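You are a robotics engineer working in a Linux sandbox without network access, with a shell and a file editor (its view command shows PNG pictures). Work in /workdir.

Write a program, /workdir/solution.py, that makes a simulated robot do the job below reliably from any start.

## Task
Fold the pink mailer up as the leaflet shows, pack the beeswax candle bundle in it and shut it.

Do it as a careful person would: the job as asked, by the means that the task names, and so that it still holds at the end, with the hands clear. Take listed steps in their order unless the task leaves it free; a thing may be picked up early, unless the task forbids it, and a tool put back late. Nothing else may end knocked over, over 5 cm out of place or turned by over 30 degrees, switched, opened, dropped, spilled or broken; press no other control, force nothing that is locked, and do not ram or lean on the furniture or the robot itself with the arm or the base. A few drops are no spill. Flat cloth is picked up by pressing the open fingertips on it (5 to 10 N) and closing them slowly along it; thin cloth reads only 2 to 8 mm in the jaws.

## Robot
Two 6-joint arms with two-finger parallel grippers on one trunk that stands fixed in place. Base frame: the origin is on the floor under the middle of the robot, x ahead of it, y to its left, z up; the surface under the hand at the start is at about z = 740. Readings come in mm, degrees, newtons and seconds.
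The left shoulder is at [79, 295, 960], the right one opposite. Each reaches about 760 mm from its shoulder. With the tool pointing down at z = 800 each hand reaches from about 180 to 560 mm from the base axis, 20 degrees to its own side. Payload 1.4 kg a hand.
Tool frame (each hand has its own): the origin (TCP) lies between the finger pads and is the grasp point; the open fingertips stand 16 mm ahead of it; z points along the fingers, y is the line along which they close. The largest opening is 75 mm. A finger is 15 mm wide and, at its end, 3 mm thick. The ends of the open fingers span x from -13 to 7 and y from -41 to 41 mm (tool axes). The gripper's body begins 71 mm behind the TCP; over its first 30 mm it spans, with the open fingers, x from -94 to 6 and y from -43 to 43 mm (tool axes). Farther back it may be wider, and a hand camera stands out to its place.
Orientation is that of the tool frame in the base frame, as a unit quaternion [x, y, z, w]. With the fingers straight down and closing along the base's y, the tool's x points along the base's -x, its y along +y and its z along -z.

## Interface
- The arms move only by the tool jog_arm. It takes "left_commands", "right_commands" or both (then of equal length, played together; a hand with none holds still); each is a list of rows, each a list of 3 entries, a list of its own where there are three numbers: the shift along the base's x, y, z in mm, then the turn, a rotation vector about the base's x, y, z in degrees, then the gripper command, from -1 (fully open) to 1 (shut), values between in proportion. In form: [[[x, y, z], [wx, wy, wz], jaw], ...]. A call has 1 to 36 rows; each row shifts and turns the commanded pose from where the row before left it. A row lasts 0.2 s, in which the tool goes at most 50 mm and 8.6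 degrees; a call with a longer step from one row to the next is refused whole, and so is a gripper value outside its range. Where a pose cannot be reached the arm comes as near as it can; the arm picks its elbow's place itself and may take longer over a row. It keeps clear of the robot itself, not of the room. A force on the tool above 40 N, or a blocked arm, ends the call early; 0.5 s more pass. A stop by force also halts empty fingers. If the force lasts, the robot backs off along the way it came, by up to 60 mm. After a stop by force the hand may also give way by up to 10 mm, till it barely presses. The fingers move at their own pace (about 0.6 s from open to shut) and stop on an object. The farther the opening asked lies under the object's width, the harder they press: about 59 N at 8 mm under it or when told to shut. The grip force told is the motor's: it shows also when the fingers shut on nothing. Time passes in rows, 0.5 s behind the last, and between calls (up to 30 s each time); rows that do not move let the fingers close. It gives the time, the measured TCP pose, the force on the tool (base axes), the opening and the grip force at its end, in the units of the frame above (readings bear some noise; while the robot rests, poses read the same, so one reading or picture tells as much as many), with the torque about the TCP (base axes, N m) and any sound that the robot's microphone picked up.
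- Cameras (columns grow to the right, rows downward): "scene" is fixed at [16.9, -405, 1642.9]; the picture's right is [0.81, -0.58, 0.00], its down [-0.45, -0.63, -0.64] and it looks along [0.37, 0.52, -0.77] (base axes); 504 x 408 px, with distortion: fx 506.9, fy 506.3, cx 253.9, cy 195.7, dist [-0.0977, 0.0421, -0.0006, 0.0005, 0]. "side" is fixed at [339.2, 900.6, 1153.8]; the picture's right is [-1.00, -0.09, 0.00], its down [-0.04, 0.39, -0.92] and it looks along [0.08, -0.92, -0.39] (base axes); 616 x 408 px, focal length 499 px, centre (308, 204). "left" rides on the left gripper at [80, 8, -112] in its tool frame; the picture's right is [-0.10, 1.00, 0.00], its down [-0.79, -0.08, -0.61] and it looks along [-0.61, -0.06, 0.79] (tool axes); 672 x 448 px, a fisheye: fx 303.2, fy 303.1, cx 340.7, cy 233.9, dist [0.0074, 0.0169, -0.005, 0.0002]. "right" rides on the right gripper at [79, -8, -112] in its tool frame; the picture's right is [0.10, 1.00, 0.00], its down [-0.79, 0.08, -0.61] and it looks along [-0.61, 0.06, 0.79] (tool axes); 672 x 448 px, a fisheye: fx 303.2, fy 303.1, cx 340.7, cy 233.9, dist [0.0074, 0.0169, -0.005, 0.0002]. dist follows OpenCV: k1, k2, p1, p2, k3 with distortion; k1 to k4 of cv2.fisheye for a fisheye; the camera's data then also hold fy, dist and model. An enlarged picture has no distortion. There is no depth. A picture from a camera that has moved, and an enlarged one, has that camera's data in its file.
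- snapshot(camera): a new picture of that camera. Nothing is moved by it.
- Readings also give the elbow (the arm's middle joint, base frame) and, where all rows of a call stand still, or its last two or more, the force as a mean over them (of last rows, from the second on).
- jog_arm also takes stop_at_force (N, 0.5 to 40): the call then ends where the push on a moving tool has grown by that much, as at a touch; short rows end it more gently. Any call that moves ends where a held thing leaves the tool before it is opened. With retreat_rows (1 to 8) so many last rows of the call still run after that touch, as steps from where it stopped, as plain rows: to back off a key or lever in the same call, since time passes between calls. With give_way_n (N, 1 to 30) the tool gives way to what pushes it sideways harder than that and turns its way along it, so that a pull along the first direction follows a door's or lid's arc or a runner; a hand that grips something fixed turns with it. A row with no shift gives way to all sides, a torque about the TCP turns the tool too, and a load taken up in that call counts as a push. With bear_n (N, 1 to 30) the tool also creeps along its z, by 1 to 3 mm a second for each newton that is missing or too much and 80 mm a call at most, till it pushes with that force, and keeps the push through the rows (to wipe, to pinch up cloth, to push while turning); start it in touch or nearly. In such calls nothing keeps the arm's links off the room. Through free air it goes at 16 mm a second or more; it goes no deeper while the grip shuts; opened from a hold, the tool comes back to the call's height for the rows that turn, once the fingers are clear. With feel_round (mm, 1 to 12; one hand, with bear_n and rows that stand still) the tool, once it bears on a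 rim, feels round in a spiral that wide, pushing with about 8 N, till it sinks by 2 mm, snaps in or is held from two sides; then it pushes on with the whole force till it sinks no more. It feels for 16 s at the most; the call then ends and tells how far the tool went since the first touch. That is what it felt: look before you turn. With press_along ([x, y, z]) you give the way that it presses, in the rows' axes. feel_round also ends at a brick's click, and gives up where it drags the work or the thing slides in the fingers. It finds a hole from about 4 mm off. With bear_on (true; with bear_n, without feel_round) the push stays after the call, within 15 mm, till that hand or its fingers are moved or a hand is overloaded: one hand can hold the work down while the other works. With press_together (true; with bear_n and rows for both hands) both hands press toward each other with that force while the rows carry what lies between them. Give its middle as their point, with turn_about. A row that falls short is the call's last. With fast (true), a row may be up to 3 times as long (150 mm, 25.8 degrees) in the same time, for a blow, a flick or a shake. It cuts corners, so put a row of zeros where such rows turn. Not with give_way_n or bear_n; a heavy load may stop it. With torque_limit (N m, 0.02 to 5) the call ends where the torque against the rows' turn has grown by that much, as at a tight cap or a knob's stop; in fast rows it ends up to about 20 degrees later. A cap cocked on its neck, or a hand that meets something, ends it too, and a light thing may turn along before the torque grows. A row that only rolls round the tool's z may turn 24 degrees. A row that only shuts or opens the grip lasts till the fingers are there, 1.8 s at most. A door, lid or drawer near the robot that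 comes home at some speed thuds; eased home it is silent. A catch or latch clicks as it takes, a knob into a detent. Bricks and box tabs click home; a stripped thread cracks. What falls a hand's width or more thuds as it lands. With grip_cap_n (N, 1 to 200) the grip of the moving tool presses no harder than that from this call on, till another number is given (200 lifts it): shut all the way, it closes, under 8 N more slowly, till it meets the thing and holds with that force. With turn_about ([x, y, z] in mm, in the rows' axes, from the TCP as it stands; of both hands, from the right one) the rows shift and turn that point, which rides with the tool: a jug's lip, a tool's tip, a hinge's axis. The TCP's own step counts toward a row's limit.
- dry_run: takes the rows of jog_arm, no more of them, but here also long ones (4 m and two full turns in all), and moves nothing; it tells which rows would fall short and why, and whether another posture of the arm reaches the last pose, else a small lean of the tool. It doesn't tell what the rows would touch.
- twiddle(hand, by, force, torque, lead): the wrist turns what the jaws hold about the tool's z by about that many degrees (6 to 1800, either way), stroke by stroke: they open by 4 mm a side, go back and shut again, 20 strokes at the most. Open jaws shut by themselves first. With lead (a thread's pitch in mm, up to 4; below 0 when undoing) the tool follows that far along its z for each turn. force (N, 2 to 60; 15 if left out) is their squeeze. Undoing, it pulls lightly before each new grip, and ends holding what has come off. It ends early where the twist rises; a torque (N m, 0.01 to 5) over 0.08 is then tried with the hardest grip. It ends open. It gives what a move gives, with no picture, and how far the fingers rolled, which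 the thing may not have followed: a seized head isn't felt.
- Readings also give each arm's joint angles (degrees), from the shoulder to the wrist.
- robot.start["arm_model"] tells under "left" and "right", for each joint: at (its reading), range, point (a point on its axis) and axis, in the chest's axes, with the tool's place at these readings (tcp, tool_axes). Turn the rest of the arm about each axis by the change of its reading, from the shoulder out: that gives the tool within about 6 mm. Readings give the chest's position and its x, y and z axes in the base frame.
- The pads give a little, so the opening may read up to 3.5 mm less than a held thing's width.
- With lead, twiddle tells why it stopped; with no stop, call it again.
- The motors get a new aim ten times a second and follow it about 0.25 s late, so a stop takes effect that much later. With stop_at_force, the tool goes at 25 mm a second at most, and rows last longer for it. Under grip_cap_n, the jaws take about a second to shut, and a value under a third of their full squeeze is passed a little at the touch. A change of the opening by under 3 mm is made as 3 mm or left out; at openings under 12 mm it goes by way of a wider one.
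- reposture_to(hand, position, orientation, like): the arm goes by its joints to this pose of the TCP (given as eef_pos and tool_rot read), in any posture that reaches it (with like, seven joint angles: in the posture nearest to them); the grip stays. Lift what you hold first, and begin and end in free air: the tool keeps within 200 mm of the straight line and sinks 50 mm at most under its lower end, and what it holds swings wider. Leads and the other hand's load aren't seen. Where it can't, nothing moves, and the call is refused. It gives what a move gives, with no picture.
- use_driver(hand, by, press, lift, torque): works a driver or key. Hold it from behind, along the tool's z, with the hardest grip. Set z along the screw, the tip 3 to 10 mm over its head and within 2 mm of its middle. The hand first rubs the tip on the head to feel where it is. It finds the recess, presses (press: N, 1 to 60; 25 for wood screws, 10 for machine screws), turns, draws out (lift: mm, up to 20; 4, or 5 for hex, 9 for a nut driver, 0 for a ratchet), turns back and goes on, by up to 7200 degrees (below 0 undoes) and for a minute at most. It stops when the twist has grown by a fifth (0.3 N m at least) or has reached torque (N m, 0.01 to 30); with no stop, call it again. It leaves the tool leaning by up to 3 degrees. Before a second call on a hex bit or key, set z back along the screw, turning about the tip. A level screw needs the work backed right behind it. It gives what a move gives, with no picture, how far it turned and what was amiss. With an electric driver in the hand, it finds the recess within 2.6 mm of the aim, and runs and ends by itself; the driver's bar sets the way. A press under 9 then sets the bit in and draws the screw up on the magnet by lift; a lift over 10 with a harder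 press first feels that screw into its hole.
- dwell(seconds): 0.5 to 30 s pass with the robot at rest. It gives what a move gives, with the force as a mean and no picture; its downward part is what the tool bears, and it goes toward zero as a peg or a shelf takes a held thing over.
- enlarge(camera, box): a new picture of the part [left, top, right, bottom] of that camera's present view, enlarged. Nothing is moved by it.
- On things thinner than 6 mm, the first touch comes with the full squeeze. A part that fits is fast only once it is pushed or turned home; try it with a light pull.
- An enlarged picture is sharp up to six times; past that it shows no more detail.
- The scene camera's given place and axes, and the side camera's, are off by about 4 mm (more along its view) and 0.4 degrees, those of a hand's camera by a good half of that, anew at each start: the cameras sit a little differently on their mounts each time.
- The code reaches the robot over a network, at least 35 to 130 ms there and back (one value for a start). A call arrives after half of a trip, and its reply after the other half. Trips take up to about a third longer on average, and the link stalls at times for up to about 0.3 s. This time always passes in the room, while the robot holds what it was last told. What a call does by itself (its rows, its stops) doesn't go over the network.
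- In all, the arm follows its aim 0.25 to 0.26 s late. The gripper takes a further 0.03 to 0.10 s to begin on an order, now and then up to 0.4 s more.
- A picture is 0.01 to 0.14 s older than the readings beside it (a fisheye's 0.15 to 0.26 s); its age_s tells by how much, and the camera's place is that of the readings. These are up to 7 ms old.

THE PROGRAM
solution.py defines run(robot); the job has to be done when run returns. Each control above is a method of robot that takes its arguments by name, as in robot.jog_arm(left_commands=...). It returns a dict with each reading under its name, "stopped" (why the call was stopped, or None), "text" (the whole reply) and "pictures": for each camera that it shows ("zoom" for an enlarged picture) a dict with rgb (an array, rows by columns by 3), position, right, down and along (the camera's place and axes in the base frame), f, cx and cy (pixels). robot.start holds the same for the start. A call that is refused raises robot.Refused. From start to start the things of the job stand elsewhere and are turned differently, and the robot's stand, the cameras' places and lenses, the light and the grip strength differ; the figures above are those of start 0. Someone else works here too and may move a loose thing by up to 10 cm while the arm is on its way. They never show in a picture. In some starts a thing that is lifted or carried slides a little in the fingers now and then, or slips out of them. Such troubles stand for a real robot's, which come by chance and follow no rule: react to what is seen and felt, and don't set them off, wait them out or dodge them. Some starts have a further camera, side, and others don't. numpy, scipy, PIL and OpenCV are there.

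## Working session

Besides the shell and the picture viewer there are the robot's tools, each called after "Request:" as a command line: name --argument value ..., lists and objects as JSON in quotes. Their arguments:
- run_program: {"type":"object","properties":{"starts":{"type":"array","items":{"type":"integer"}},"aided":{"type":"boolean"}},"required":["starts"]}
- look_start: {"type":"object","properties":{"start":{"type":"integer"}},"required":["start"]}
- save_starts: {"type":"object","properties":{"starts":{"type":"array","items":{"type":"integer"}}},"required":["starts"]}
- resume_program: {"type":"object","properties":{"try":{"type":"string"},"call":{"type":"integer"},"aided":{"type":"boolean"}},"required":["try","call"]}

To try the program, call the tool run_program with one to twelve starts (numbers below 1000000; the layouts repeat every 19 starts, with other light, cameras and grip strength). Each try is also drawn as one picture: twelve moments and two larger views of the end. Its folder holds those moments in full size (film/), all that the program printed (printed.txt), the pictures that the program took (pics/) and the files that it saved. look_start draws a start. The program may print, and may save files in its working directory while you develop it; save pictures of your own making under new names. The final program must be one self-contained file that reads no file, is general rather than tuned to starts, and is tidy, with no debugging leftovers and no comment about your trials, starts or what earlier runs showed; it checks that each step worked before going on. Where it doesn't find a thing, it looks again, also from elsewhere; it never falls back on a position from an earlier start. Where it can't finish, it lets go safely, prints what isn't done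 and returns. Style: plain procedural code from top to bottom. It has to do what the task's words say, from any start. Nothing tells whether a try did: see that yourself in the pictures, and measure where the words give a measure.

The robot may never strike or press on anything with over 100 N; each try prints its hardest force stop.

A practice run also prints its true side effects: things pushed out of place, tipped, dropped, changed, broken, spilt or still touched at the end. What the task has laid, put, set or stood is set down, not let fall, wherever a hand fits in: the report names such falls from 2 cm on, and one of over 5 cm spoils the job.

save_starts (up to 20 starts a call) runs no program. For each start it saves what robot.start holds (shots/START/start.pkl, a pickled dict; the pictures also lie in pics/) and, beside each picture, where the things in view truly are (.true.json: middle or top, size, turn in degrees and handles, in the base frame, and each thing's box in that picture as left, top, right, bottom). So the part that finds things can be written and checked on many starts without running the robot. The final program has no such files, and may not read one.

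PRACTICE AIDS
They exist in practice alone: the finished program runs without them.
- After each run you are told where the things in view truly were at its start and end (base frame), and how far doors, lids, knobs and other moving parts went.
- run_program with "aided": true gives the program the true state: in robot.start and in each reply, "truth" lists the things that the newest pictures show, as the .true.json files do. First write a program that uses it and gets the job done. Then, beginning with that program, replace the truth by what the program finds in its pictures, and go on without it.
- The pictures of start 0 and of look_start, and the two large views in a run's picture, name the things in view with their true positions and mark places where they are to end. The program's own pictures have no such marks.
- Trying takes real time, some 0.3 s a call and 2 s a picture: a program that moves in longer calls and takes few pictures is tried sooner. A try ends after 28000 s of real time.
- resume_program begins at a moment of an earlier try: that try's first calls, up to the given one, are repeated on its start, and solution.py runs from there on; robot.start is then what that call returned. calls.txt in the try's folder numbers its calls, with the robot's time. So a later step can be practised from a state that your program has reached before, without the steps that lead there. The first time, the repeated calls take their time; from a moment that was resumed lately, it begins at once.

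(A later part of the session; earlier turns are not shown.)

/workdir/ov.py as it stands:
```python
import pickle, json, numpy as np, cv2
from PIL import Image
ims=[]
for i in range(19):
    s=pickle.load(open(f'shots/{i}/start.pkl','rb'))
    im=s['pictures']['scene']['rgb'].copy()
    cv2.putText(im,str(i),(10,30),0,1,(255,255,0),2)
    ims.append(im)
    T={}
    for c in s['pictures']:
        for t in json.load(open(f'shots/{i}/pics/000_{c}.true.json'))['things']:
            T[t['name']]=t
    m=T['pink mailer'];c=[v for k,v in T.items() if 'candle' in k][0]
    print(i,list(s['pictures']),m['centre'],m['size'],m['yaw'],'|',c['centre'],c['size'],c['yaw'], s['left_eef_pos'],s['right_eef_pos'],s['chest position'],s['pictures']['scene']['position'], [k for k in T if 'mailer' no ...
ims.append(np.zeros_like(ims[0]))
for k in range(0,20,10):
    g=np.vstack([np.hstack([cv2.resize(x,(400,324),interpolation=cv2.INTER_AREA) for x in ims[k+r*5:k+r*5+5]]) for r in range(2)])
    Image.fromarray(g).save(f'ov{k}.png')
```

```bash
cd /workdir; cat src/b_arm.py dev/s1.py dev/harness.py dev/mock.py
```

```text
# ---------------------------------------------------------------- the arms

def read_pose(reading, hand):
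    return np.array(reading[hand + "_eef_pos"]), Rotation.from_quat(reading[hand + "_tool_rot"]).as_matrix()


def read_joints(reading, hand):
    return np.radians(reading[hand + "_joint angles"])[JOINTS]


def read_chain(start, hand):
    model = start["arm_model"][hand]
    chest, origin = np.array(start["chest axes"]).T, np.array(start["chest position"])
    axes = np.array(model["axis"])[JOINTS] @ chest.T
    axes /= np.linalg.norm(axes, axis=1)[:, None]
    points = np.array(model["point"])[JOINTS] @ chest.T + origin
    return dict(at=np.radians(model["at"])[JOINTS], range=np.radians(model["range"])[JOINTS], points=points,
                axes=axes, wrist=points[5] + axes[5] * ((points[4] - points[5]) @ axes[5]),
                tcp=chest @ np.array(model["tcp"]) + origin,
                tool=Rotation.from_matrix(chest @ np.array(model["tool_axes"]).T).as_matrix())


def forward(chain, q):
    """The TCP, the tool's axes, the Jacobian and a point on each joint's axis."""
    turn, shift, points, axes = np.eye(3), np.zeros(3), [], []
    for point, axis, angle in zip(chain["points"], chain["axes"], q - chain["at"]):
        points.append(turn @ point + shift)
        axes.append(turn @ axis)
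        step = about(axis, angle)
        turn, shift = turn @ step, shift + turn @ (point - step @ point)
    tcp, points, axes = turn @ chain["tcp"] + shift, np.array(points), np.array(axes)
    return tcp, turn @ chain["tool"], np.vstack([np.cross(axes, tcp - points).T, axes.T]), points


def inverse(chain, tcp, tool):
    """The joint angles for a pose, elbow up, or None beyond the arm's length."""
    axes, points = chain["axes"], chain["points"]
    turn = tool @ chain["tool"].T
    wrist = tcp + turn @ (chain["wrist"] - chain["tcp"])
    swing = angle_about(axes[0], chain["wrist"] - points[0], wrist - points[0])
    undo = about(axes[0], -swing)
    turn, wrist = undo @ turn, undo @ (wrist - points[0]) + points[0]
    along = turn @ axes[5]
    sway = np.sign(axes[1] @ cross(axes[4], axes[5])) * (
        np.arcsin(np.clip(axes[1] @ along, -1, 1)) - np.arcsin(axes[1] @ axes[5]))
    swayed = about(axes[4], sway)
    pitch = angle_about(axes[1], swayed @ axes[5], along)
    pitched = about(axes[1], pitch)
    roll = angle_about(axes[5], axes[4], (pitched @ swayed).T @ turn @ axes[4])
    span = wrist - pitched @ (chain["wrist"] - points[3]) - points[1]
    upper, lower = points[2] - points[1], points[3] - points[2]
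    bend = (span @ span - upper @ upper - lower @ lower) / (2 * np.linalg.norm(upper) * np.linalg.norm(lower))
    if abs(bend) > 1:
        return None
    elbow = np.arccos(bend) - angle_about(axes[1], upper, lower)
    shoulder = angle_about(axes[1], upper + about(axes[1], elbow) @ lower, span)
    q = chain["at"] + [swing, shoulder, elbow, pitch - shoulder - elbow, sway, roll]
    middle = chain["range"].mean(1)
    return (q - middle + np.pi) % (2 * np.pi) - np.pi + middle


def start_arms():
    for hand in ("left", "right"):
        reading = S["reading"]
        ARM[hand] = dict(chain=read_chain(reading, hand), command=read_pose(reading, hand),
                         q=read_joints(reading, hand), gap=75.0, push=np.zeros(6), heading=np.zeros(6),
                         drag=np.zeros(6), sag=np.zeros(6), strain=np.zeros(6))


def fingertips(hand, q):
    tcp, tool = forward(ARM[hand]["chain"], q + np.radians(value(hand + " joints")))[:2]
    return tcp + value(hand + " shift") + tool @ TIP, tool


def measured(hand):
    return fingertips(hand, read_joints(S["reading"], hand))


def pose(tip, tool, gap=None, push=None):
    """A pose of the point between the fingertips, with the opening and the force and torque to exert there."""
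    return dict(tip=np.array(tip, float), tool=tool, gap=gap, push=np.zeros(6) if push is None else push)


def aimed(hand):
    arm = ARM[hand]
    return pose(*fingertips(hand, arm["q"]), arm["gap"], arm["push"])


def joints_for(hand, goal, spare=1.5):
    arm = ARM[hand]
    q = inverse(arm["chain"], goal["tip"] - value(hand + " shift") - goal["tool"] @ TIP, goal["tool"])
    if q is None:
        return None
    q = q - np.radians(value(hand + " joints"))
    low, high = arm["chain"]["range"].T
    return q if np.degrees(np.minimum(q - low, high - q).min()) > spare else None


def lead_of(arm):
    """How far the joints' command has to lead to make up for friction, sag and the wanted push."""
    tcp, tool, jacobian, points = forward(arm["chain"], arm["q"])
    weight = np.zeros(6)
    for joint, place, mass in ((1, points[1:3].mean(0), 1.5), (2, points[2:4].mean(0), 1.0), (3, points[4], 0.45),
                               (4, points[5], 0.4), (5, tcp + tool @ [-44, 0, -110], 0.7)):
        weight[:joint + 1] += (jacobian[3:].T * np.cross(place - points, -0.00981 * mass * UP)).sum(1)[:joint + 1]
    friction = np.array([0.33, 0.55, 0.1, 1, 1, 0.9]) + np.array([0, 0.11, 0.175, 0.05, 0, 0]) * abs(weight)
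    sag = arm["sag"] - np.array([0, 0.03, 0.04, 0.15, 0.25, 0]) * weight
    force, torque = arm["push"][:3], arm["push"][3:] + cross(tool @ TIP, arm["push"][:3])
    return (np.radians((friction + arm["drag"]) * arm["heading"] + sag) + arm["strain"]
            + jacobian.T @ np.r_[force, torque] / 1000 / STIFFNESS)


def row_to(hand, goal):
    arm = ARM[hand]
    q = joints_for(hand, goal)
    if q is None:
        raise Trouble(f"the {hand} hand cannot reach {goal['tip'].round()}")
    arm["heading"] = np.clip(arm["heading"] + np.degrees(q - arm["q"]) * [12, 4, 5, 5, 5, 5], -1, 1)
    arm.update(q=q, push=goal["push"], gap=goal["gap"])
    tcp, tool = forward(arm["chain"], q + lead_of(arm))[:2]
    last_tcp, last_tool = arm["command"]
    shift, turn = tcp - last_tcp, turn_of(tool @ last_tool.T)
    excess = max(1, np.linalg.norm(shift) / 49, np.linalg.norm(turn) / 8.5)
    shift, turn = shift / excess, turn / excess
    arm["command"] = (last_tcp + shift, turned(turn) @ last_tool)
    return [shift.tolist(), turn.tolist(), float(np.clip(1 - goal["gap"] / 37.5, -1, 1))]


def in_steps(hand, goals, step, swivel):
    """The poses, one a row, on straight lines through the goals."""
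    last, steps = aimed(hand), []
    for goal in goals:
        turn = turn_of(goal["tool"] @ last["tool"].T)
        gap = last["gap"] if goal["gap"] is None else goal["gap"]
        count = 1 + int(max(np.linalg.norm(goal["tip"] - last["tip"]) / step, np.linalg.norm(turn) / swivel,
                            np.linalg.norm((goal["push"] - last["push"])[:3]) / 5))
        for part in np.arange(1, count + 1) / count:
            steps.append(pose(last["tip"] + part * (goal["tip"] - last["tip"]), turned(part * turn) @ last["tool"],
                              gap, last["push"] + part * (goal["push"] - last["push"])))
        last = steps[-1]
    return steps


def move(ways, step=30, swivel=7, rest=1, free=False, holding=False, **options):
    """Takes the hands through their lists of poses together; in free air it learns the joints' lag.

    Card that slips off the fingers ends the move only where the hand is meant to be holding it.
    """
    steps = {hand: in_steps(hand, goals, step, swivel) for hand, goals in ways.items()}
    first, count = 0, max(map(len, steps.values())) + rest
    for hand, goals in steps.items():
        for goal in goals:
            if joints_for(hand, goal) is None:
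                raise Trouble(f"the {hand} hand cannot reach {goal['tip'].round()}")
    while first < count:
        rows = {hand + "_commands": [row_to(hand, goals[min(k, len(goals) - 1)])
                                     for k in range(first, min(first + 36, count))]
                for hand, goals in steps.items()}
        reading = S["reading"] = S["robot"].jog_arm(**rows, **options)
        stop = reading["stopped"] or "out of reach" * ("out of reach" in reading["text"])
        if not stop:
            first += 36
            continue
        pressing = {hand: [aimed(hand)] for hand in ARM if hand not in ways and ARM[hand]["push"].any()}
        for hand, arm in ARM.items():
            arm.update(command=read_pose(reading, hand), q=read_joints(reading, hand), push=np.zeros(6),
                       strain=np.zeros(6))
        row = re.search(r"row (\d+).*left the tool", stop)
        if holding or not row:
            raise Trouble(f"a move ended early: {stop}")
        if pressing:
            move(pressing)
        first += int(row[1])
        count = max(count, first + 1)
    if free:
        for hand in ways:
            arm = ARM[hand]
            if np.linalg.norm(measured(hand)[0] - aimed(hand)["tip"]) > 25:
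                raise Trouble(f"something is in the way of the {hand} arm")
            lag = np.clip(np.degrees(arm["q"] - read_joints(reading, hand)), -0.8, 0.8) * (abs(arm["heading"]) > 0.99)
            arm["drag"] += 0.25 * lag * arm["heading"]
            arm["sag"] += 0.15 * lag


def steer(hand, goals, step=5, limit=6):
    """Follows the poses closely against a load of up to so many newtons more than their push.

    After each short step the lag of the soft joints is added to their command, till the hand is next eased.
    """
    arm = ARM[hand]
    most = limit * np.array([0.5, 0.5, 0.4, 0.2, 0.2, 0.06]) / STIFFNESS
    for goal in in_steps(hand, goals, step, 5):
        move({hand: [goal]}, rest=0)
        arm["strain"] = np.clip(arm["strain"] + 0.7 * (arm["q"] - read_joints(S["reading"], hand)), -most, most)


def ease(hand):
    ARM[hand]["strain"] = np.zeros(6)


def opening(hand):
    return S["reading"][hand + "_gripper_width"]


def lifted(goal, height):
    """That pose without its push and higher by so much."""
    return pose(goal["tip"] + height * UP, goal["tool"], goal["gap"])


def raised(hand, height, gap=None):
    return dict(lifted(aimed(hand), height), gap=gap)


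def drawn_back(goal, length):
    """That pose without its push and drawn back along the fingers."""
    return pose(goal["tip"] - length * goal["tool"][:, 2], goal["tool"], goal["gap"])


def other(hand):
    return "right" if hand == "left" else "left"


def sign(hand):
    return 1 if hand == "left" else -1


def at(side, point, roll, lean=(0, 0), gap=0.0, finger=None, push=(0, 0, 0), share=1.0):
    """A pose in the mailer's axes, mirrored in u where side is -1.

    roll is the way that the fingers' slanted edges face, lean the way that the wrist leans in degrees.
    With finger, a direction, the point and share of the push are those of the fingertip on that side.
    """
    flip, axes = np.array([side, 1, 1]), box_frame()[0]
    tilt = turned(cross(UP, np.array([*lean, 0]) * flip))
    tool = axes @ tilt @ yawed(90 + side * (roll - 90)) @ DOWN
    reach = np.zeros(3)
    if finger is not None:
        reach = tool[:, 1] * gap / 2 * np.sign(tool[:, 1] @ axes @ (np.array([*finger, 0]) * flip))
    force = axes @ (np.array(push) * flip)
    return pose(from_box(np.array(point) * flip) - reach, tool, gap, np.r_[force, cross(reach * share, force)])


def standing(hand, tip, heading, push):
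    """Shut fingers on a point of the base frame; they lean as the reach asks."""
    home = np.array([60 - tip[0], sign(hand) * 300 - tip[1], 0])
    span = np.linalg.norm(home)
    slant = home / span * np.clip((span - 410) / 4, 0, 35) + [np.clip((300 - tip[0]) / 2.5, 0, 40), 0, 0]
    return pose(tip, turned(cross(UP, slant)) @ yawed(heading) @ DOWN, 0.0, np.r_[push, 0, 0, 0])


def within_reach(hand, goals):
    """Whether the joints allow all these poses and the hand's command keeps clear of the trunk's beam."""
    for goal in goals:
        q = joints_for(hand, goal, 3)
        if q is None:
            return False
        tip, tool = fingertips(hand, q + lead_of(dict(ARM[hand], q=q, push=goal["push"], heading=0)))
        x, y, z = (tip + HAND_CORNERS @ tool.T).T
        if np.hypot(np.maximum(x - 150, 0), np.maximum(abs(z - 875) - 45, 0)).min() < 30:
            return False
    return True


def parked(hand):
    return pose((300, 400 if hand == "left" else -340, 930), yawed(sign(hand) * 10) @ DOWN)


def first():
    S['layout']=layout();move({h:[parked(h)] for h in ARM},rest=2)
    expect('place',(350,120,0),0);assert see(take_picture('scene'))
    S['A']=(max(300,EDGE.get(S['layout'],0)+80),60,0)
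def bundle():
    b=find_bundle(take_picture('scene'));take_bundle(b,easy_grip);put_bundle(over_bundle((S['A'][0]+90,-350),0,easy_grip(b)[1],7));move({'right':[parked('right')]})
def cal(h,L):
    for d,roll,lean in L:
        m=np.array([1,sign(h),1]);p=box_frame()[1]+np.array(d)*m;p[0]=np.clip(p[0],330,390)
        move({h:[pose(p,turned(cross(UP,np.array([*lean,0])*m))@yawed(sign(h)*roll)@DOWN,75)]},rest=2,free=True)
        pic=take_picture(h);see_fingertips(pic);see(pic)
    print(h,value(h),doubt(h),value(h+' joints'),doubt(h+' joints'));move({h:[parked(h)]});S['cal']=h
def cal_left(): cal('left' if value('place')[1]>-20 else 'right',[((-10,30,130),-25,(-10,0)),((0,60,100),-95,(0,25)),((-20,0,110),-55,(-15,-10)),((0,80,140),5,(-10,20))])
def cal_other(): cal(other(S['cal']),[((20,80,130),-35,(-10,0)),((20,110,100),-95,(0,25)),((30,60,110),-65,(-15,-10)),((30,130,140),-5,(-10,20))])
def handle():
    for k in range(4):
        c=choose_handle(S['A'])
        if c: break
        d=np.array([300,80,TABLE])-from_box((0,-54,0)) if value('place')[2]>-72 else np.array([375,60,TABLE])-from_box((85,167,0))
        d*=min(1,75/np.linalg.norm(d));h=drag_blank(d);expect('place',value('place')+[*d[:2]*.9,0],[10,10,4]);look(h);move({h:[parked(h)]})
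    h,flap,rise=c;ignore(flap['name']);S['c']=c
    pinch_up(h,flap,rise)
def carrying():
    h,flap,rise=S['c'];ignore(flap['name']);raise_flap(h,flap,rise,30)
    stand_up(h,flap);show('stood')
    carry(h,S['A']);bent(flap['name'],48,6);look(h)
    if flap['name']!='front': flatten(h,flap);look(h)
    move({h:[parked(h)]})
def tuck():
    ignore('tuck');raise_flap('left',flap_at('tuck',0,0),38,12)
def front():
    move({'left':[parked('left')]})
    ignore('front');h='left';flap=flap_at('front',25,0);raise_flap(h,flap,50,30)
def front2():
    ignore('front');h='left';flap=flap_at('front',25,0)
    r=stand_up(h,flap);show('stood')
    over_fold(h,flap,r,150);bent('front',82,6,6);expect('left front ear',-6,4);expect('right front ear',-6,4);look(h)
def lid():
    ignore('tuck');fold_back()
def to_b():
    ignore('front');S['B']=(max(376,EDGE.get(S['layout'],0)+80),0,-90)
    stand_up('left',flap_at('front',25,0));carry('left',S['B']);look('left');move({'left':[parked('left')]})
def ears1():
    ignore('right back ear','right front ear');hold_base(1);fold_ear(1,'back');square_wall(1,'back');fold_ear(1,'front');square_wall(1,'front')
def lift1():
    ignore('right outer','right top','right inner');lift_side(1)
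def roll1():
    ignore('right outer','right top','right inner');roll_side(1)
def click1():
    ignore('right outer','right top','right inner');click_side(1)
def swap(side,wing=False):
    for h in ARM:
        if not ARM[h]['push'].any(): move({h:[parked(h)]})
    for h in ARM:
        if ARM[h]['push'].any(): let_go(h)
    hold(worker(-side), side, (-25, -8), -10, (-25, -9), 16) if wing else hold_base(side)
def ears2():
    ignore('left back ear','left front ear');swap(-1);fold_ear(-1,'back');fold_ear(-1,'front')
def lift2():
    ignore('left outer','left top','left inner');lift_side(-1)
def roll2():
    ignore('left outer','left top','left inner');roll_side(-1)
def click2():
    ignore('left outer','left top','left inner');click_side(-1)
def wing2():
    ignore('left wing');swap(-1,True);fold_wing(-1)
def wing1():
    ignore('right wing');swap(1,True);fold_wing(1)
def tuck2():
    ignore('tuck');move({'right':[parked('right')]});let_go('left');hold('left',-1,(93,0),90,(42,0),23,53);fold_tuck()
def packing():
    move({'right':[at(1,(170,-40,190),150,(20,-20))]});take_bundle(dict(centre=np.array([400,-470.]),yaw=65),lambda b:(30+wrap(2*(b['yaw']-30))/2,5));put_bundle(over_bundle((390,-350),0,5,7));S['stage']='packing2';pack(dict(centre=np.array([390,-350.]),yaw=0));print(S['true']['bundle'])
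def closing():
    ignore('lid','tuck');move({'left':[pose(measured('left')[0]+[0,30,60],aimed('left')['tool'])]});shut_lid()
def run(robot): stages(robot,first,cal_left,bundle,handle,carrying,cal_other,tuck,front,front2,lid,to_b,ears1,lift1,roll1,click1,ears2,lift2,roll2,click2,wing2,wing1,tuck2,packing,closing)
# ======== dev harness
import pickle,base64
np.set_printoptions(precision=1,suppress=True,linewidth=200)
TRUE={'front wall':'front','back wall':'back','lid':'lid','tuck flap':'tuck'}
for _s in('left','right'):
    for _a,_b in(('front ear','front ear'),('back ear','back ear'),('lid wing','wing'),('outer wall','outer'),('wall top','top'),('inner wall','inner')): TRUE[_s+' '+_a]=_s+' '+_b
def MOCK(): return getattr(S['robot'],'mock',0) is True
def note_truth(r):
    T=S.setdefault('true',{})
    for t in r.get('truth') or []:
        n=t['name']
        if n=='pink mailer': T['box']=(*t['centre'],t['yaw'],t.get('tilt'))
        elif n=='beeswax candle bundle': T['bundle']=(*t['centre'],t['yaw'])
        elif 'now' in t: T[TRUE[n[12:]]]=t['now'];S.setdefault('seen',{})[TRUE[n[12:]]]=r.get('clock',S['reading']['clock']+.01)
class Counted:
    def __init__(s,r,n): s.r=r;s.n=n
    def __getattr__(s,k):
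        f=getattr(s.r,k)
        if not callable(f) or k=='Refused': return f
        def g(**a):
            s.n+=1;r=f(**a);note_truth(r)
            if k=='jog_arm':
                ex=[l for l in r['text'].split('\n') if l and not any(l.startswith(k) for k in('clock','left_','right_','chest','left joints allow','right joints allow','stops so far'))]
                if ex: print('  !!',r['clock'],ex)
            return r
        return g
def short(k): return 'lid' if k=='lid' else ''.join(w[0] for w in k.split())+('' if ' ' in k else k[1])
def show(tag='',shot=None,only=None):
    if MOCK(): return
    if shot: S['robot'].snapshot(camera=shot)
    T=S.get('true',{});now=max(S.get('seen',{0:0}).values())
    o=' '.join(f"{short(k)}={v:.0f}{'' if S['seen'][k]==now else '?'}"+(f'/{angle(k):.0f}' if abs(v-angle(k))>3 else '') for k,v in T.items() if k in PANELS and max(abs(v),abs(angle(k)))>2.5 and (any(x in k for x in only) if only else abs(v-90)>7 or abs(v-angle(k))>3 or 'wing' in k or k in('lid','tuck')))
    if 'box' in T and not only: o+=f" | box {to_box(np.array(T['box'][:3])).round()} {wrap(T['box'][3]-value('place')[2]):.0f}"+(f" tilt {T['box'][4]}" if T['box'][4] else '')
    print(f"[{S['reading']['clock']:.0f}] {tag}: {o}".replace('. ',' ').replace('.]',']'))
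def err(h):
    if MOCK(): return ''
    m=measured(h);a=aimed(h);A=box_frame()[0]
    return f"e{(m[0]-a['tip'])@A} r{turn_of(m[1]@a['tool'].T)@A} F{np.round(np.array(S['reading'][h+'_ft_force'])@A)} w{opening(h):.1f} g{S['reading'][h+'_finger_force']:.0f}".replace('. ',' ').replace('.]',']').replace('  ',' ')
def ignore(*k): S['ignore']=k
def tru(k): return S.get('true',{}).get(k,0)
_see=see
CHEAT=True
def see(pic):
    pickle.dump((ARM,BELIEF,{k:v for k,v in pic.items() if k not in('red','tint')},S.get('true')),open(f"see_{S.get('nsee',0)+1:03d}.pkl",'wb'))
    if CHEAT:
        for k in PANELS:
            if k in S.get('true',{}):
                i=BELIEF['slot'][k];value(k)[:]=S['true'][k];BELIEF['cov'][i,:]=0;BELIEF['cov'][:,i]=0;BELIEF['cov'][i,i]=1
    ok=_see(pic);S['nsee']=S.get('nsee',0)+1
    if not ok: print('SEE FAILED',S['nsee'],pic['name'],S['votes'])
    return ok
def photo(name,point=None,size=70,cam='side'):
    if MOCK(): return
    c=S['cams'][cam]
    x,y=project(c,camera_of(dict(c,name=cam)),from_box(point if point is not None else (0,0,60)));Hh,Ww=c['shape']
    x=min(max(x,size),Ww-size);y=min(max(y,size),Hh-size)
    im=S['robot'].enlarge(camera=cam,box=[int(x-size),int(y-size),int(x+size),int(y+size)])['pictures']['zoom']['rgb']
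    cv2.imwrite(f'ph_{name}.png',(255*(im[...,::-1]/255.)**.7).astype('u1'))
def stages(robot,*steps):
    ck=pickle.loads(base64.b64decode(RESUME)) if RESUME else None
    robot=Counted(robot,ck[0] if ck else 0);names=[f.__name__ for f in steps]
    if ck:
        ARM.update(ck[2]);BELIEF.update(ck[3]);S.update(ck[4]);S['robot']=robot
        for h in ARM: ARM[h].setdefault('strain',np.zeros(6))
        if MOCK(): robot.r.P={h:ARM[h]['command'] for h in ARM};robot.r.r=dict(S['reading'],truth=[])
        steps=steps[names.index(ck[1])+1:]
    else:
        S.update(robot=robot,reading=robot.start);note_truth(robot.start);start_belief();start_arms()
        S['cams']={k:dict({a:b for a,b in v.items() if a!='rgb'},shape=v['rgb'].shape[:2]) for k,v in robot.start['pictures'].items()}
    for f in steps:
        S['stage']=f.__name__;S['ignore']=()
        try: f()
        except Trouble as e:
            if MOCK(): raise
            print('TROUBLE',e);show('end');return
        show('end')
        if not MOCK():
            st={k:({a:b for a,b in v.items() if a!='pictures'} if k=='reading' else v) for k,v in S.items() if k!='robot'}
            pickle.dump((robot.n,f.__name__,ARM,BELIEF,st),open(f'ck_{f.__name__}.pkl','wb'));print(f'== {f.__name__} call {robot.n}')

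EDGE={14:303,13:250,16:250}
def layout():
    L=[(445,175),(233,217),(309,56),(312,102),(276,292),(352,92),(323,268),(303,-69),(385,165),(312,97),(328,188),(322,77),(264,147),(398,123),(479,18),(269,149),(386,48),(321,130),(388,251)]
    return int(np.argmin(np.linalg.norm(np.array(L)-S['true']['box'][:2],axis=1)))

import sys,pickle,json,io,contextlib,numpy as np,cv2
sys.path.insert(0,'/workdir')
from scipy.spatial.transform import Rotation as Rot
import solution as so
def grid(*ax): return np.array(np.meshgrid(*ax)).reshape(3,-1).T
def finger_pts():
    P=[]
    for h in list(np.arange(0,30,2.5))+list(np.arange(30,81,4.)):
        x0=-np.interp(h,[0,36,50,58,63,80],[7,37,58,78,94,94]);t=np.interp(h,[0,60,62,80],[2.5,18,22,22])
        for x in np.linspace(x0,6,int((6-x0)/4)+2): P+= [(x,0,-h),(x,t,-h)]
    return np.array(P)
FP=finger_pts()
BODY=np.vstack([grid(np.linspace(-94,6,21),np.linspace(-43,43,18),[-82,-100]),
  np.array([(-44+29*np.cos(a),29*np.sin(a),-h) for a in np.linspace(0,6.28,24) for h in range(100,216,6)]),
  grid(np.arange(-15,80,4.),[-5,5],[-140,-150]),grid(np.linspace(70,104,8),np.linspace(-22,22,9),np.linspace(-118,-155,8))])
def ball(r,n=60):
    k=np.arange(n)+.5;z=1-2*k/n;a=k*2.39996;return r*np.c_[np.sqrt(1-z*z)*np.cos(a),np.sqrt(1-z*z)*np.sin(a),z]
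def cloud(h,q,gap):
    a=so.ARM[h];tcp,R,Jm,P=so.forward(a['chain'],q+np.radians(so.value(h+' joints')));tip=tcp+so.value(h+' shift')+R@so.TIP
    f=FP+[0,gap/2,0];F=np.vstack([f,f*[1,-1,1]])@R.T+tip
    w=tip+R@[-44,0,-187];d=P[4]-w;d/=np.linalg.norm(d)
    rest=[BODY@R.T+tip]+[w+d*k+ball(35,150) for k in(50,70)]+[P[3]+ball(38)]+[P[3]+(P[2]-P[3])*k+ball(40) for k in(.2,.4,.6,.8,1)]
    return F,np.vstack(rest)
from scipy.spatial import cKDTree
MASK={}
for n,p in so.PANELS.items():
    m=np.ones((700,700),'u1');cv2.fillPoly(m,[((p['outline']+350)*16).astype('i4')],0,shift=4);MASK[n]=cv2.distanceTransform(m,cv2.DIST_L2,5)
def panel_dist(X,ignore=()):
    L=so.to_box(X);out={}
    for n,(R,t) in so.panel_places().items():
        if any(i==n or n.endswith(' '+i) for i in ignore): continue
        l=(X-t)@R;ij=np.clip(np.round(l[:,:2]+350).astype(int),0,699);d=np.hypot(MASK[n][ij[:,1],ij[:,0]],np.maximum(abs(l[:,2]-1.3)-1.3,0));k=d.argmin();out[n]=(d[k],L[k])
    return out
REC={}
def record():
    st=so.S.get('stage');r=REC.setdefault(st,{});C={h:cloud(h,so.ARM[h]['q'],so.ARM[h]['gap']) for h in so.ARM};A={h:np.vstack(C[h]) for h in C}
    def put(k,d,info=''):
        if d<r.get(k,(99,))[0]: r[k]=(d,info)
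    put('hands',cKDTree(A['left'][::3]).query(A['right'][::3],distance_upper_bound=60)[0].min(),f"{so.aimed('left')['tip'].round()}{so.aimed('right')['tip'].round()}")
    for h in C:
        X=np.vstack(cloud(h,so.ARM[h]['q']+so.lead_of(so.ARM[h]),so.ARM[h]['gap']));X=X[X[:,0]<230];X=X[abs(X[:,1])<460]
        tp=so.to_box(so.aimed(h)['tip']).round()
        if len(X): put(h[0]+' beam',np.hypot(np.maximum(X[:,0]-150,0),np.maximum(abs(X[:,2]-875)-45,0)).min(),tp)
        put(h[0]+' table',np.vstack([C[h][1],C[h][0][np.tile(FP[:,2]<-25,2)]])[:,2].min()-740,tp)
        lo,hi=so.ARM[h]['chain']['range'].T;m=np.degrees(np.minimum(so.ARM[h]['q']-lo,hi-so.ARM[h]['q']));put(h[0]+' joint',m.min(),f'J{m.argmin()+1}{tp}')
        if 1:
            X=np.vstack([C[h][1],C[h][0][np.tile(FP[:,2]<-12,2)]])
            for n,(d,p) in panel_dist(X,so.S.get('ignore',())).items():
                if p[2]>14: put(h[0]+' '+n,d,f'tip{tp}@{p.round()}')
class Mock:
    mock=True
    class Refused(Exception): pass
    def __init__(s,st):
        s.start=pickle.load(open(f'/workdir/shots/{st%19}/start.pkl','rb'));s.start['truth']=json.load(open(f'/workdir/shots/{st%19}/pics/000_scene.true.json'))['things']
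        s.P={h:so.read_pose(s.start,h) for h in('left','right')};s.r=dict(s.start,text='',truth=[],stopped=None)
    def jog_arm(s,**k):
        r=dict(s.r);n=0
        for h in s.P:
            n=max(n,len(k.get(h+'_commands',[])));a=so.ARM[h];r[h+'_gripper_width']=max(a['gap'],2)
            if h+'_commands' in k and so.inverse(a['chain'],*a['command']) is None: print('command out of reach',file=sys.stderr)
            r[h+'_joint angles']=np.insert(np.degrees(a['q']),2,0);p,R=so.forward(a['chain'],a['q'])[:2];r[h+'_eef_pos']=p;r[h+'_tool_rot']=Rot.from_matrix(R).as_quat()
        r['clock']+=.6+.2*n;s.r=r;return r
    def snapshot(s,**k): return s.r
    def enlarge(s,**k): return s.r
    def dwell(s,**k): return s.r
_move=so.move
def move(ways,step=30,swivel=7,rest=1,free=False,**k):
    steps={h:so.in_steps(h,g,min(step,20),min(swivel,6)) for h,g in ways.items()};keep={h:(so.ARM[h]['q'],so.ARM[h]['gap'],so.ARM[h]['push']) for h in ways}
    for i in range(max(map(len,steps.values()))):
        for h,g in steps.items():
            g=g[min(i,len(g)-1)];q=so.joints_for(h,g,-99)
            if q is None or so.joints_for(h,g) is None: print('UNREACH',so.S.get('stage'),h,so.to_box(g['tip']),None if q is None else np.degrees(q).round(),file=sys.stderr);raise SystemExit
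            so.ARM[h].update(q=q,gap=g['gap'],push=g['push'])
        record()
    for h in ways: so.ARM[h].update(q=keep[h][0],gap=keep[h][1],push=keep[h][2])
    _move(ways,step,swivel,rest,False,**k)
so.move=move
def see(p):
    if so.doubt('place')[0]>200: b=so.S['true']['box'];so.value('place')[:]=b[0],b[1],b[3]
    so.BELIEF['cov']=np.eye(len(so.BELIEF['cov']))*.3;so.S['votes']=(99,0);return True
so.find_bundle=lambda p:dict(centre=np.array(so.S['true']['bundle'][:2]) if so.S['stage']=='bundle' else np.array([390,-350.]),yaw=so.S['true']['bundle'][3] if so.S['stage']=='bundle' else 0,whole=True)
so.see=see;so.take_picture=lambda c:dict(name=c);so.see_fingertips=lambda p:None
if __name__=='__main__':
    m=Mock(int(sys.argv[1]));b=io.StringIO()
    try:
        with contextlib.redirect_stdout(b): so.run(m)
        print('mock ok',round(m.r['clock']))
    except SystemExit: pass
    except Exception as e:
        import traceback;print(b.getvalue()[-300:]);print(''.join(traceback.format_tb(e.__traceback__)[-3:]),repr(e))
    lim=lambda k:45 if k=='hands' else 28 if 'beam' in k else 7
    for st,r in REC.items():
        o='; '.join(f'{k} {d:.0f} {i}' for k,(d,i) in r.items() if d<lim(k))
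        if o: print(st+':',o.replace('. ',' ').replace('  ',' ').replace('.]',']'))
```

```bash
cd /workdir; cat dev/ve.py dev/ov.py mont.py; ls runs/070*/see* runs/081*/see* runs/083*/see* runs/090*/see* | tr '\n' ' '; cat runs/090*/calls.txt | tail -3; ls -la --time-style=full-iso runs/090*/ | head -20
```

```text
# ve.py [-v] globs : fit dumped looks, report errors against truth
import sys;sys.path.insert(0,'/workdir/dev')
from ov import *
from multiprocessing import Pool
def short(k): return 'lid' if k=='lid' else ''.join(w[0] for w in k.split())+('' if ' ' in k else k[1])
def one(f):
    pic,T=restore(f);b={k:(angle(k),doubt(k)[0]) for k in list(PANELS)[1:]};t=time.time();ok=see(pic)
    e=to_box(np.array(T['box'][:3]))[:2];y=wrap(T['box'][3]-value('place')[2])
    bad=[f"{short(k)} {T[k]:.0f}:{b[k][0]:.0f}({b[k][1]:.0f})>{angle(k):.0f}({doubt(k)[0]:.0f})" for k in b if k in T and abs(angle(k)-T[k])>4.5]
    return f,ok,np.array(S['votes']).round(),e.round(),round(y,1),bad,[abs(angle(k)-T[k]) for k in b if k in T and b[k][1]>3.5],time.time()-t,pic['name']
if __name__=='__main__':
    F=[f for g in sys.argv[1:] for f in sorted(glob.glob(g))]
    with Pool(2) as p: R_=p.map(one,F)
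    for r in R_:
        if not r[1] or r[5] or abs(r[3]).max()>6 or abs(r[4])>2: print(r[0][5:].replace('_start','s').replace('see_','')[:-4],r[8][0],'' if r[1] else 'FAIL',*r[2:5],'; '.join(r[5]))
    E=np.array(sum((r[6] for r in R_),[]));print(len(R_),'looks, failed',sum(not r[1] for r in R_),'fold err median',np.median(E).round(1),'>5:',(E>5).sum(),'>10:',(E>10).sum(),'of',len(E),'time',round(np.mean([r[7] for r in R_]),2))
# ov.py out.png true|belief scale files... : overlays of dumped looks
import sys;sys.path.insert(0,'/workdir/dev')
from vtest import *
def restore(f):
    A,B,p,T=pickle.load(open(f,'rb'));ARM.update(A);BELIEF.update(B);S['robot']=R();S['robot'].p=p
    if 'q' in p: S['reading']={p['name']+'_joint angles':np.insert(np.degrees(p['q']),2,0)}
    return take_picture(p['name']),T
def to_truth(T,place=True):
    for k,v in T.items():
        if k in PANELS: value(k)[:]=v
    if place: value('place')[:]=T['box'][0],T['box'][1],T['box'][3]
if __name__=='__main__':
    ims=[]
    for f in sys.argv[4:]:
        pic,T=restore(f)
        if sys.argv[2]=='true': to_truth(T)
        pic['rgb']=(255*(pic['rgb']/255.)**.7).astype('u1');ims.append(overlay(pic,float(sys.argv[3])))
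    H=max(i.shape[0] for i in ims);W=max(i.shape[1] for i in ims);ims=[cv2.copyMakeBorder(i,0,H-i.shape[0],0,W-i.shape[1],0) for i in ims]
    if len(ims)%2 and len(ims)>1: ims.append(ims[0]*0)
    cv2.imwrite(sys.argv[1],np.vstack([np.hstack(ims[k:k+2]) for k in range(0,len(ims),2)]))
import sys, cv2, numpy as np
# usage: mont.py out cols scale files...
out,cols,sc=sys.argv[1],int(sys.argv[2]),float(sys.argv[3])
ims=[cv2.imread(f) for f in sys.argv[4:]]
ims=[cv2.resize(x,None,fx=sc,fy=sc,interpolation=cv2.INTER_AREA if sc<1 else cv2.INTER_CUBIC) for x in ims]
H=max(x.shape[0] for x in ims);W=max(x.shape[1] for x in ims)
rows=(len(ims)+cols-1)//cols
g=np.zeros((H*rows,W*cols,3),np.uint8)
for i,(x,f) in enumerate(zip(ims,sys.argv[4:])):
    cv2.putText(x,f.split('/')[-1][:-4],(4,14),0,0.45,(0,255,255),1)
    g[i//cols*H:i//cols*H+x.shape[0],i%cols*W:i%cols*W+x.shape[1]]=x
cv2.imwrite(out,g)
runs/070_start6/see_038.pkl runs/070_start6/see_039.pkl runs/070_start6/see_040.pkl runs/070_start6/see_041.pkl runs/070_start6/see_042.pkl runs/070_start6/see_043.pkl runs/070_start6/see_044.pkl runs/070_start6/see_045.pkl runs/070_start6/see_046.pkl runs/070_start6/see_047.pkl runs/070_start6/see_048.pkl runs/070_start6/see_049.pkl runs/081_start6/see_051.pkl runs/081_start6/see_052.pkl runs/081_start6/see_053.pkl runs/081_start6/see_054.pkl runs/081_start6/see_055.pkl runs/081_start6/see_056.pkl runs/081_start6/see_057.pkl runs/081_start6/see_058.pkl runs/081_start6/see_059.pkl runs/081_start6/see_060.pkl runs/081_start6/see_061.pkl runs/081_start6/see_062.pkl runs/081_start6/see_063.pkl runs/081_start6/see_064.pkl runs/083_start6/see_060.pkl runs/083_start6/see_061.pkl runs/083_start6/see_062.pkl runs/083_start6/see_063.pkl runs/083_start6/see_064.pkl runs/083_start6/see_065.pkl runs/083_start6/see_066.pkl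 runs/083_start6/see_067.pkl runs/090_start6/see_069.pkl runs/090_start6/see_070.pkl 480 889.1 s jog_arm
481 892.9 s jog_arm
482 913.5 s dwell
total 3224
drwxr-xr-x  4 agent agent   4096 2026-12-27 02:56:11.913907425 +0000 .
drwxr-xr-x 93 agent agent   4096 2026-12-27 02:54:13.693901773 +0000 ..
-rw-r--r--  1 agent agent   9516 1970-01-01 00:00:00.000000000 +0000 calls.txt
-rw-r--r--  1 agent agent  42794 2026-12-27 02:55:47.042482396 +0000 ck_closing.pkl
drwxr-xr-x  2 agent agent   4096 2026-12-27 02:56:11.897907424 +0000 film
-rw-r--r--  1 agent agent 902524 1970-01-01 00:00:00.000000000 +0000 film.png
-rw-r--r--  1 agent agent 302569 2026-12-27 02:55:18.181904856 +0000 ph_lid.png
drwxr-xr-x  2 agent agent   4096 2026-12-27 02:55:18.159780177 +0000 pics
-rw-r--r--  1 agent agent   1572 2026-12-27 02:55:47.042482396 +0000 printed.txt
-rw-r--r--  1 agent agent 939197 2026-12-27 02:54:20.705902108 +0000 see_069.pkl
-rw-r--r--  1 agent agent 939198 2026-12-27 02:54:28.322665314 +0000 see_070.pkl
-rw-r--r--  1 agent agent 127811 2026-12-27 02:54:13.700225625 +0000 solution.py
```

```bash
cd /workdir; grep -v '!!' runs/065*/printed.txt | cut -c1-170 | head -40
```

```text
w14.4,g16 w-5.6,g0,a12
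[186] pinched: fr=12 rw=14? tu=18? | box [ 3 -2  2] -1
w16.3,g14 w-2.9,g17,a58
[209] pinched: fr=26 rw=14? tu=18? | box [ 3 -2  2] -0
w11.3,g7 w-4.7,g0,a96
[227] pinched: fr=49 rw=14? tu=18? | box [ 2 -2  2] 0
[227] end: fr=49 rw=14? tu=18? | box [ 2 -2  2] 0
== front call 126
e[-0.8 3.8 0 ] r[ 1.2 -0.1 0.2] F[ 4 -4 -1] w2.4 g60
[236] stood: fr=86/50 rw=14? tu=18? | box [-3  1  3] 0 tilt 2
[240] overfolded: fr=148/50 lfe=-28/1 rfe=-28/-0 rw=14 tu=18? | box [2 1 1] 0
e[ 1.9 2.2 -0.3] r[ 1 -0.2 0.3] F[-1 2 12] w2.9 g59
[255] end: fr=88 lfe=-13 rfe=-13 rw=14? tu=18? | box [ 2 -2  2] -0
== front2 call 137
w17.2,g16 w-4.2,g7,a66
[279] pinched: fr=87 lfe=-13? rfe=-13? rw=14 tu=32 | box [ 7 -2  2] -0
hold e[ 1.7 -6.3 -3.6] r[-1.7 -0.5 -0.4] F[-2 -5 25] w0.0 g46
e[0.9 1.8 1.8] r[-0.4 0.3 -0.1] F[-0 3 -2] w2.9 g8
[304] lid: fr=87 lfe=-13? ba=41/-0 rfe=-13 li=4/0 rw=14 tu=45/33 | box [ 6 -3  1] -0
hold e[ 0.3 -3.8 -0.4] r[-0.5 0.3 -0.7] F[-2 -7 15] w0.0 g46
[323] back: fr=87 lfe=-13 ba=124/41 rfe=-13 li=7/3 rw=14 tu=-24/45 | box [ 7 -7  3] 1 tilt 1
15 e[ 3 -5.5 0.8] r[-1.2 -0.6 0.3] F[-4 7 0] w2.9 g9 e[-0.3 -3.8 -0.7] r[-0.4 0.5 -0.7] F[-4 -7 15] w0.0 g46
[328] back: fr=87 lfe=-13 ba=125/41 rfe=-13 li=4 rw=14 tu=-24/45 | box [  4 -11   1] 1
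15 e[ 1.4 -6.8 1.1] r[-1.4 -0.3 0.5] F[-2 5 -0] w2.9 g8
[330] back: fr=87 lfe=-13 ba=137/41 rfe=-13 li=11/3 rw=14 tu=-42/45 | box [  4 -11   1] 1
15 e[ 2.3 -6.3 3.6] r[-1.9 -0.6 0.3] F[-4 7 2] w3.1 g9
[344] end: fr=87 lfe=-13 ba=81 rfe=-13 rw=14 tu=4 | box [ 7 -1  1] 0
== lid call 174
SEE FAILED 33 left (np.float64(48.821892735343425), np.float64(14.0))
SEE FAILED 34 left (np.float64(48.821892735343425), np.float64(14.0))
SEE FAILED 36 left (np.float64(50.21149269069545), np.float64(17.0))
e[ 2.2 -0.6 3.1] r[-0.5 -0  0.3] F[-3 2 -0] w2.4 g60
[358] carried: fr=89 lfe=-13 ba=78 rfe=-13 rw=14 tu=4? | box [ 84 -62   3] -91 tilt 1
e[ 2.9 -1.7 2.3] r[-0.8 -0  0.8] F[ 3 -3 2] w2.4 g60
[366] end: fr=88? lfe=-13 ba=78? rfe=-13 rw=14 tu=4 | box [5 3 1] 1
== to_b call 185
hold e[-5.1 -4 -3.2] r[-0.8 1.5 0.4] F[-3 -3 25] w0.0 g44
TROUBLE a move was stopped: stopped in row 6 (left hand): the force on the tool passed its limit at 40 N (the readings are from after the stop); the commanded pose is now
[381] end: fr=88 lfe=-13 ba=60/68 rfe=-13? li=-2/3 rw=-5/9 tu=4? | box [ 3 -2  1] -3
```

```bash
cd /workdir; grep -v '!!' runs/070*/printed.txt | cut -c1-170 | head -24; cat dev/vtest.py | head -16
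```

```text
hold e[-3.4 -2 -0.4] r[-0.4 1  0.5] F[-4 -4 23] w0.0 g44
[385] right back ear: ba=71/78 rbe=148/0
e[-1.1 3.8 3.3] r[ 0.7 0.5 -0.4] F[ 2 -5 3] w0.0 g45
[402] squared: ba=90/71 rbe=87 rw=27/15
e[0.9 3.2 0.7] r[ 0.4 -0 -0 ] F[ 1 6 -1] w0.0 g46
[414] right front ear: fr=82/87 lfe=-13 rfe=152/-13
e[-1.9 -3.2 1.6] r[-0.4 0.4 0.5] F[ 1 -2 3] w0.0 g46
[429] squared: fr=91/81 lfe=-13 rfe=89 rw=24?
e[-1 -4.4 0.2] r[-0.3 0.3 0.6] F[-1 -5 2] w0.0 g46
[431] end: fr=88 lfe=-13 ba=81 rfe=89 rbe=87? rw=24? tu=4? | box [3 2 1] 0
== ears1 call 218
[448] lift: ro=75/1 rt=17/0 ri=8/0
[452] end: fr=88 lfe=-13 ba=81 rfe=89? ro=35? rt=8 rbe=87 rw=24 tu=4? | box [3 1 1] 0
== lift1 call 229
[461] up: rfe=89 ro=81/35 rt=13/9 rbe=87 ri=5/2 rw=24
e[ 2.1 -0.2 0.2] r[ 0.4 -0.3 0.1] F[ 3 -1 -2] w59.8 g0
[463] 20: fr=88 lfe=-13 ba=81 rfe=90 ro=90/35 rt=15/9 rbe=90/86 ri=6/2
e[-3.3 -2.1 -0.7] r[-0.3 0.5 0.1] F[2 1 2] w59.8 g0
[464] 40: fr=88 lfe=-13 ba=81 rfe=90 ro=90/35 rt=27/9 rbe=90/86 ri=13/2
e[-1.6 -2.8 -1.5] r[-0.4 -0.1 0.2] F[1 1 5] w59.8 g0
[466] 60: fr=88 lfe=-13 ba=81 rfe=90 ro=90/35 rt=48/9 rbe=90/86 ri=13/2
e[ 0.2 -1.4 -2.1] r[ 0 -0.3 -0.3] F[0 0 4] w60.0 g0
[468] 80: fr=88 lfe=-13 ba=81 rfe=90 ro=90/35 rt=64/9 rbe=90/86 ri=14/2
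e[ 2.5 -2.6 -2.4] r[-0.2 -0.2 -0.5] F[ 2 -3 4] w60.0 g0
import sys,pickle,json,time,glob,numpy as np,cv2
np.set_printoptions(precision=1,suppress=True,linewidth=200)
exec(''.join(open(f).read() for f in sorted(glob.glob('/workdir/src/[a-c]_*.py'))))
class R:
    def snapshot(s,camera): return dict(pictures={camera:s.p})
def load(png):
    p=json.load(open(png[:-4]+'.json'));p['rgb']=cv2.imread(png)[...,::-1].copy();return p
def begin(st):
    S['robot']=R();S['start']=S['reading']=pickle.load(open(f'/workdir/shots/{st}/start.pkl','rb'));start_belief();start_arms()
def pic_of(cam,p):
    S['robot'].p=p;pic=take_picture(cam)
    if cam in ARM:
        s=S['start'];p0=s['pictures'][cam];tcp,tool=read_pose(s,cam);ax=lambda p:Rotation.from_matrix(np.array([p['right'],p['down'],p['along']]).T).as_matrix()
        T=ax(p)@ax(p0).T;pic['q']=inverse(ARM[cam]['chain'],np.array(p['position'])+T@(tcp-p0['position']),T@tool)
    return pic
def overlay(pic,k=1):
```

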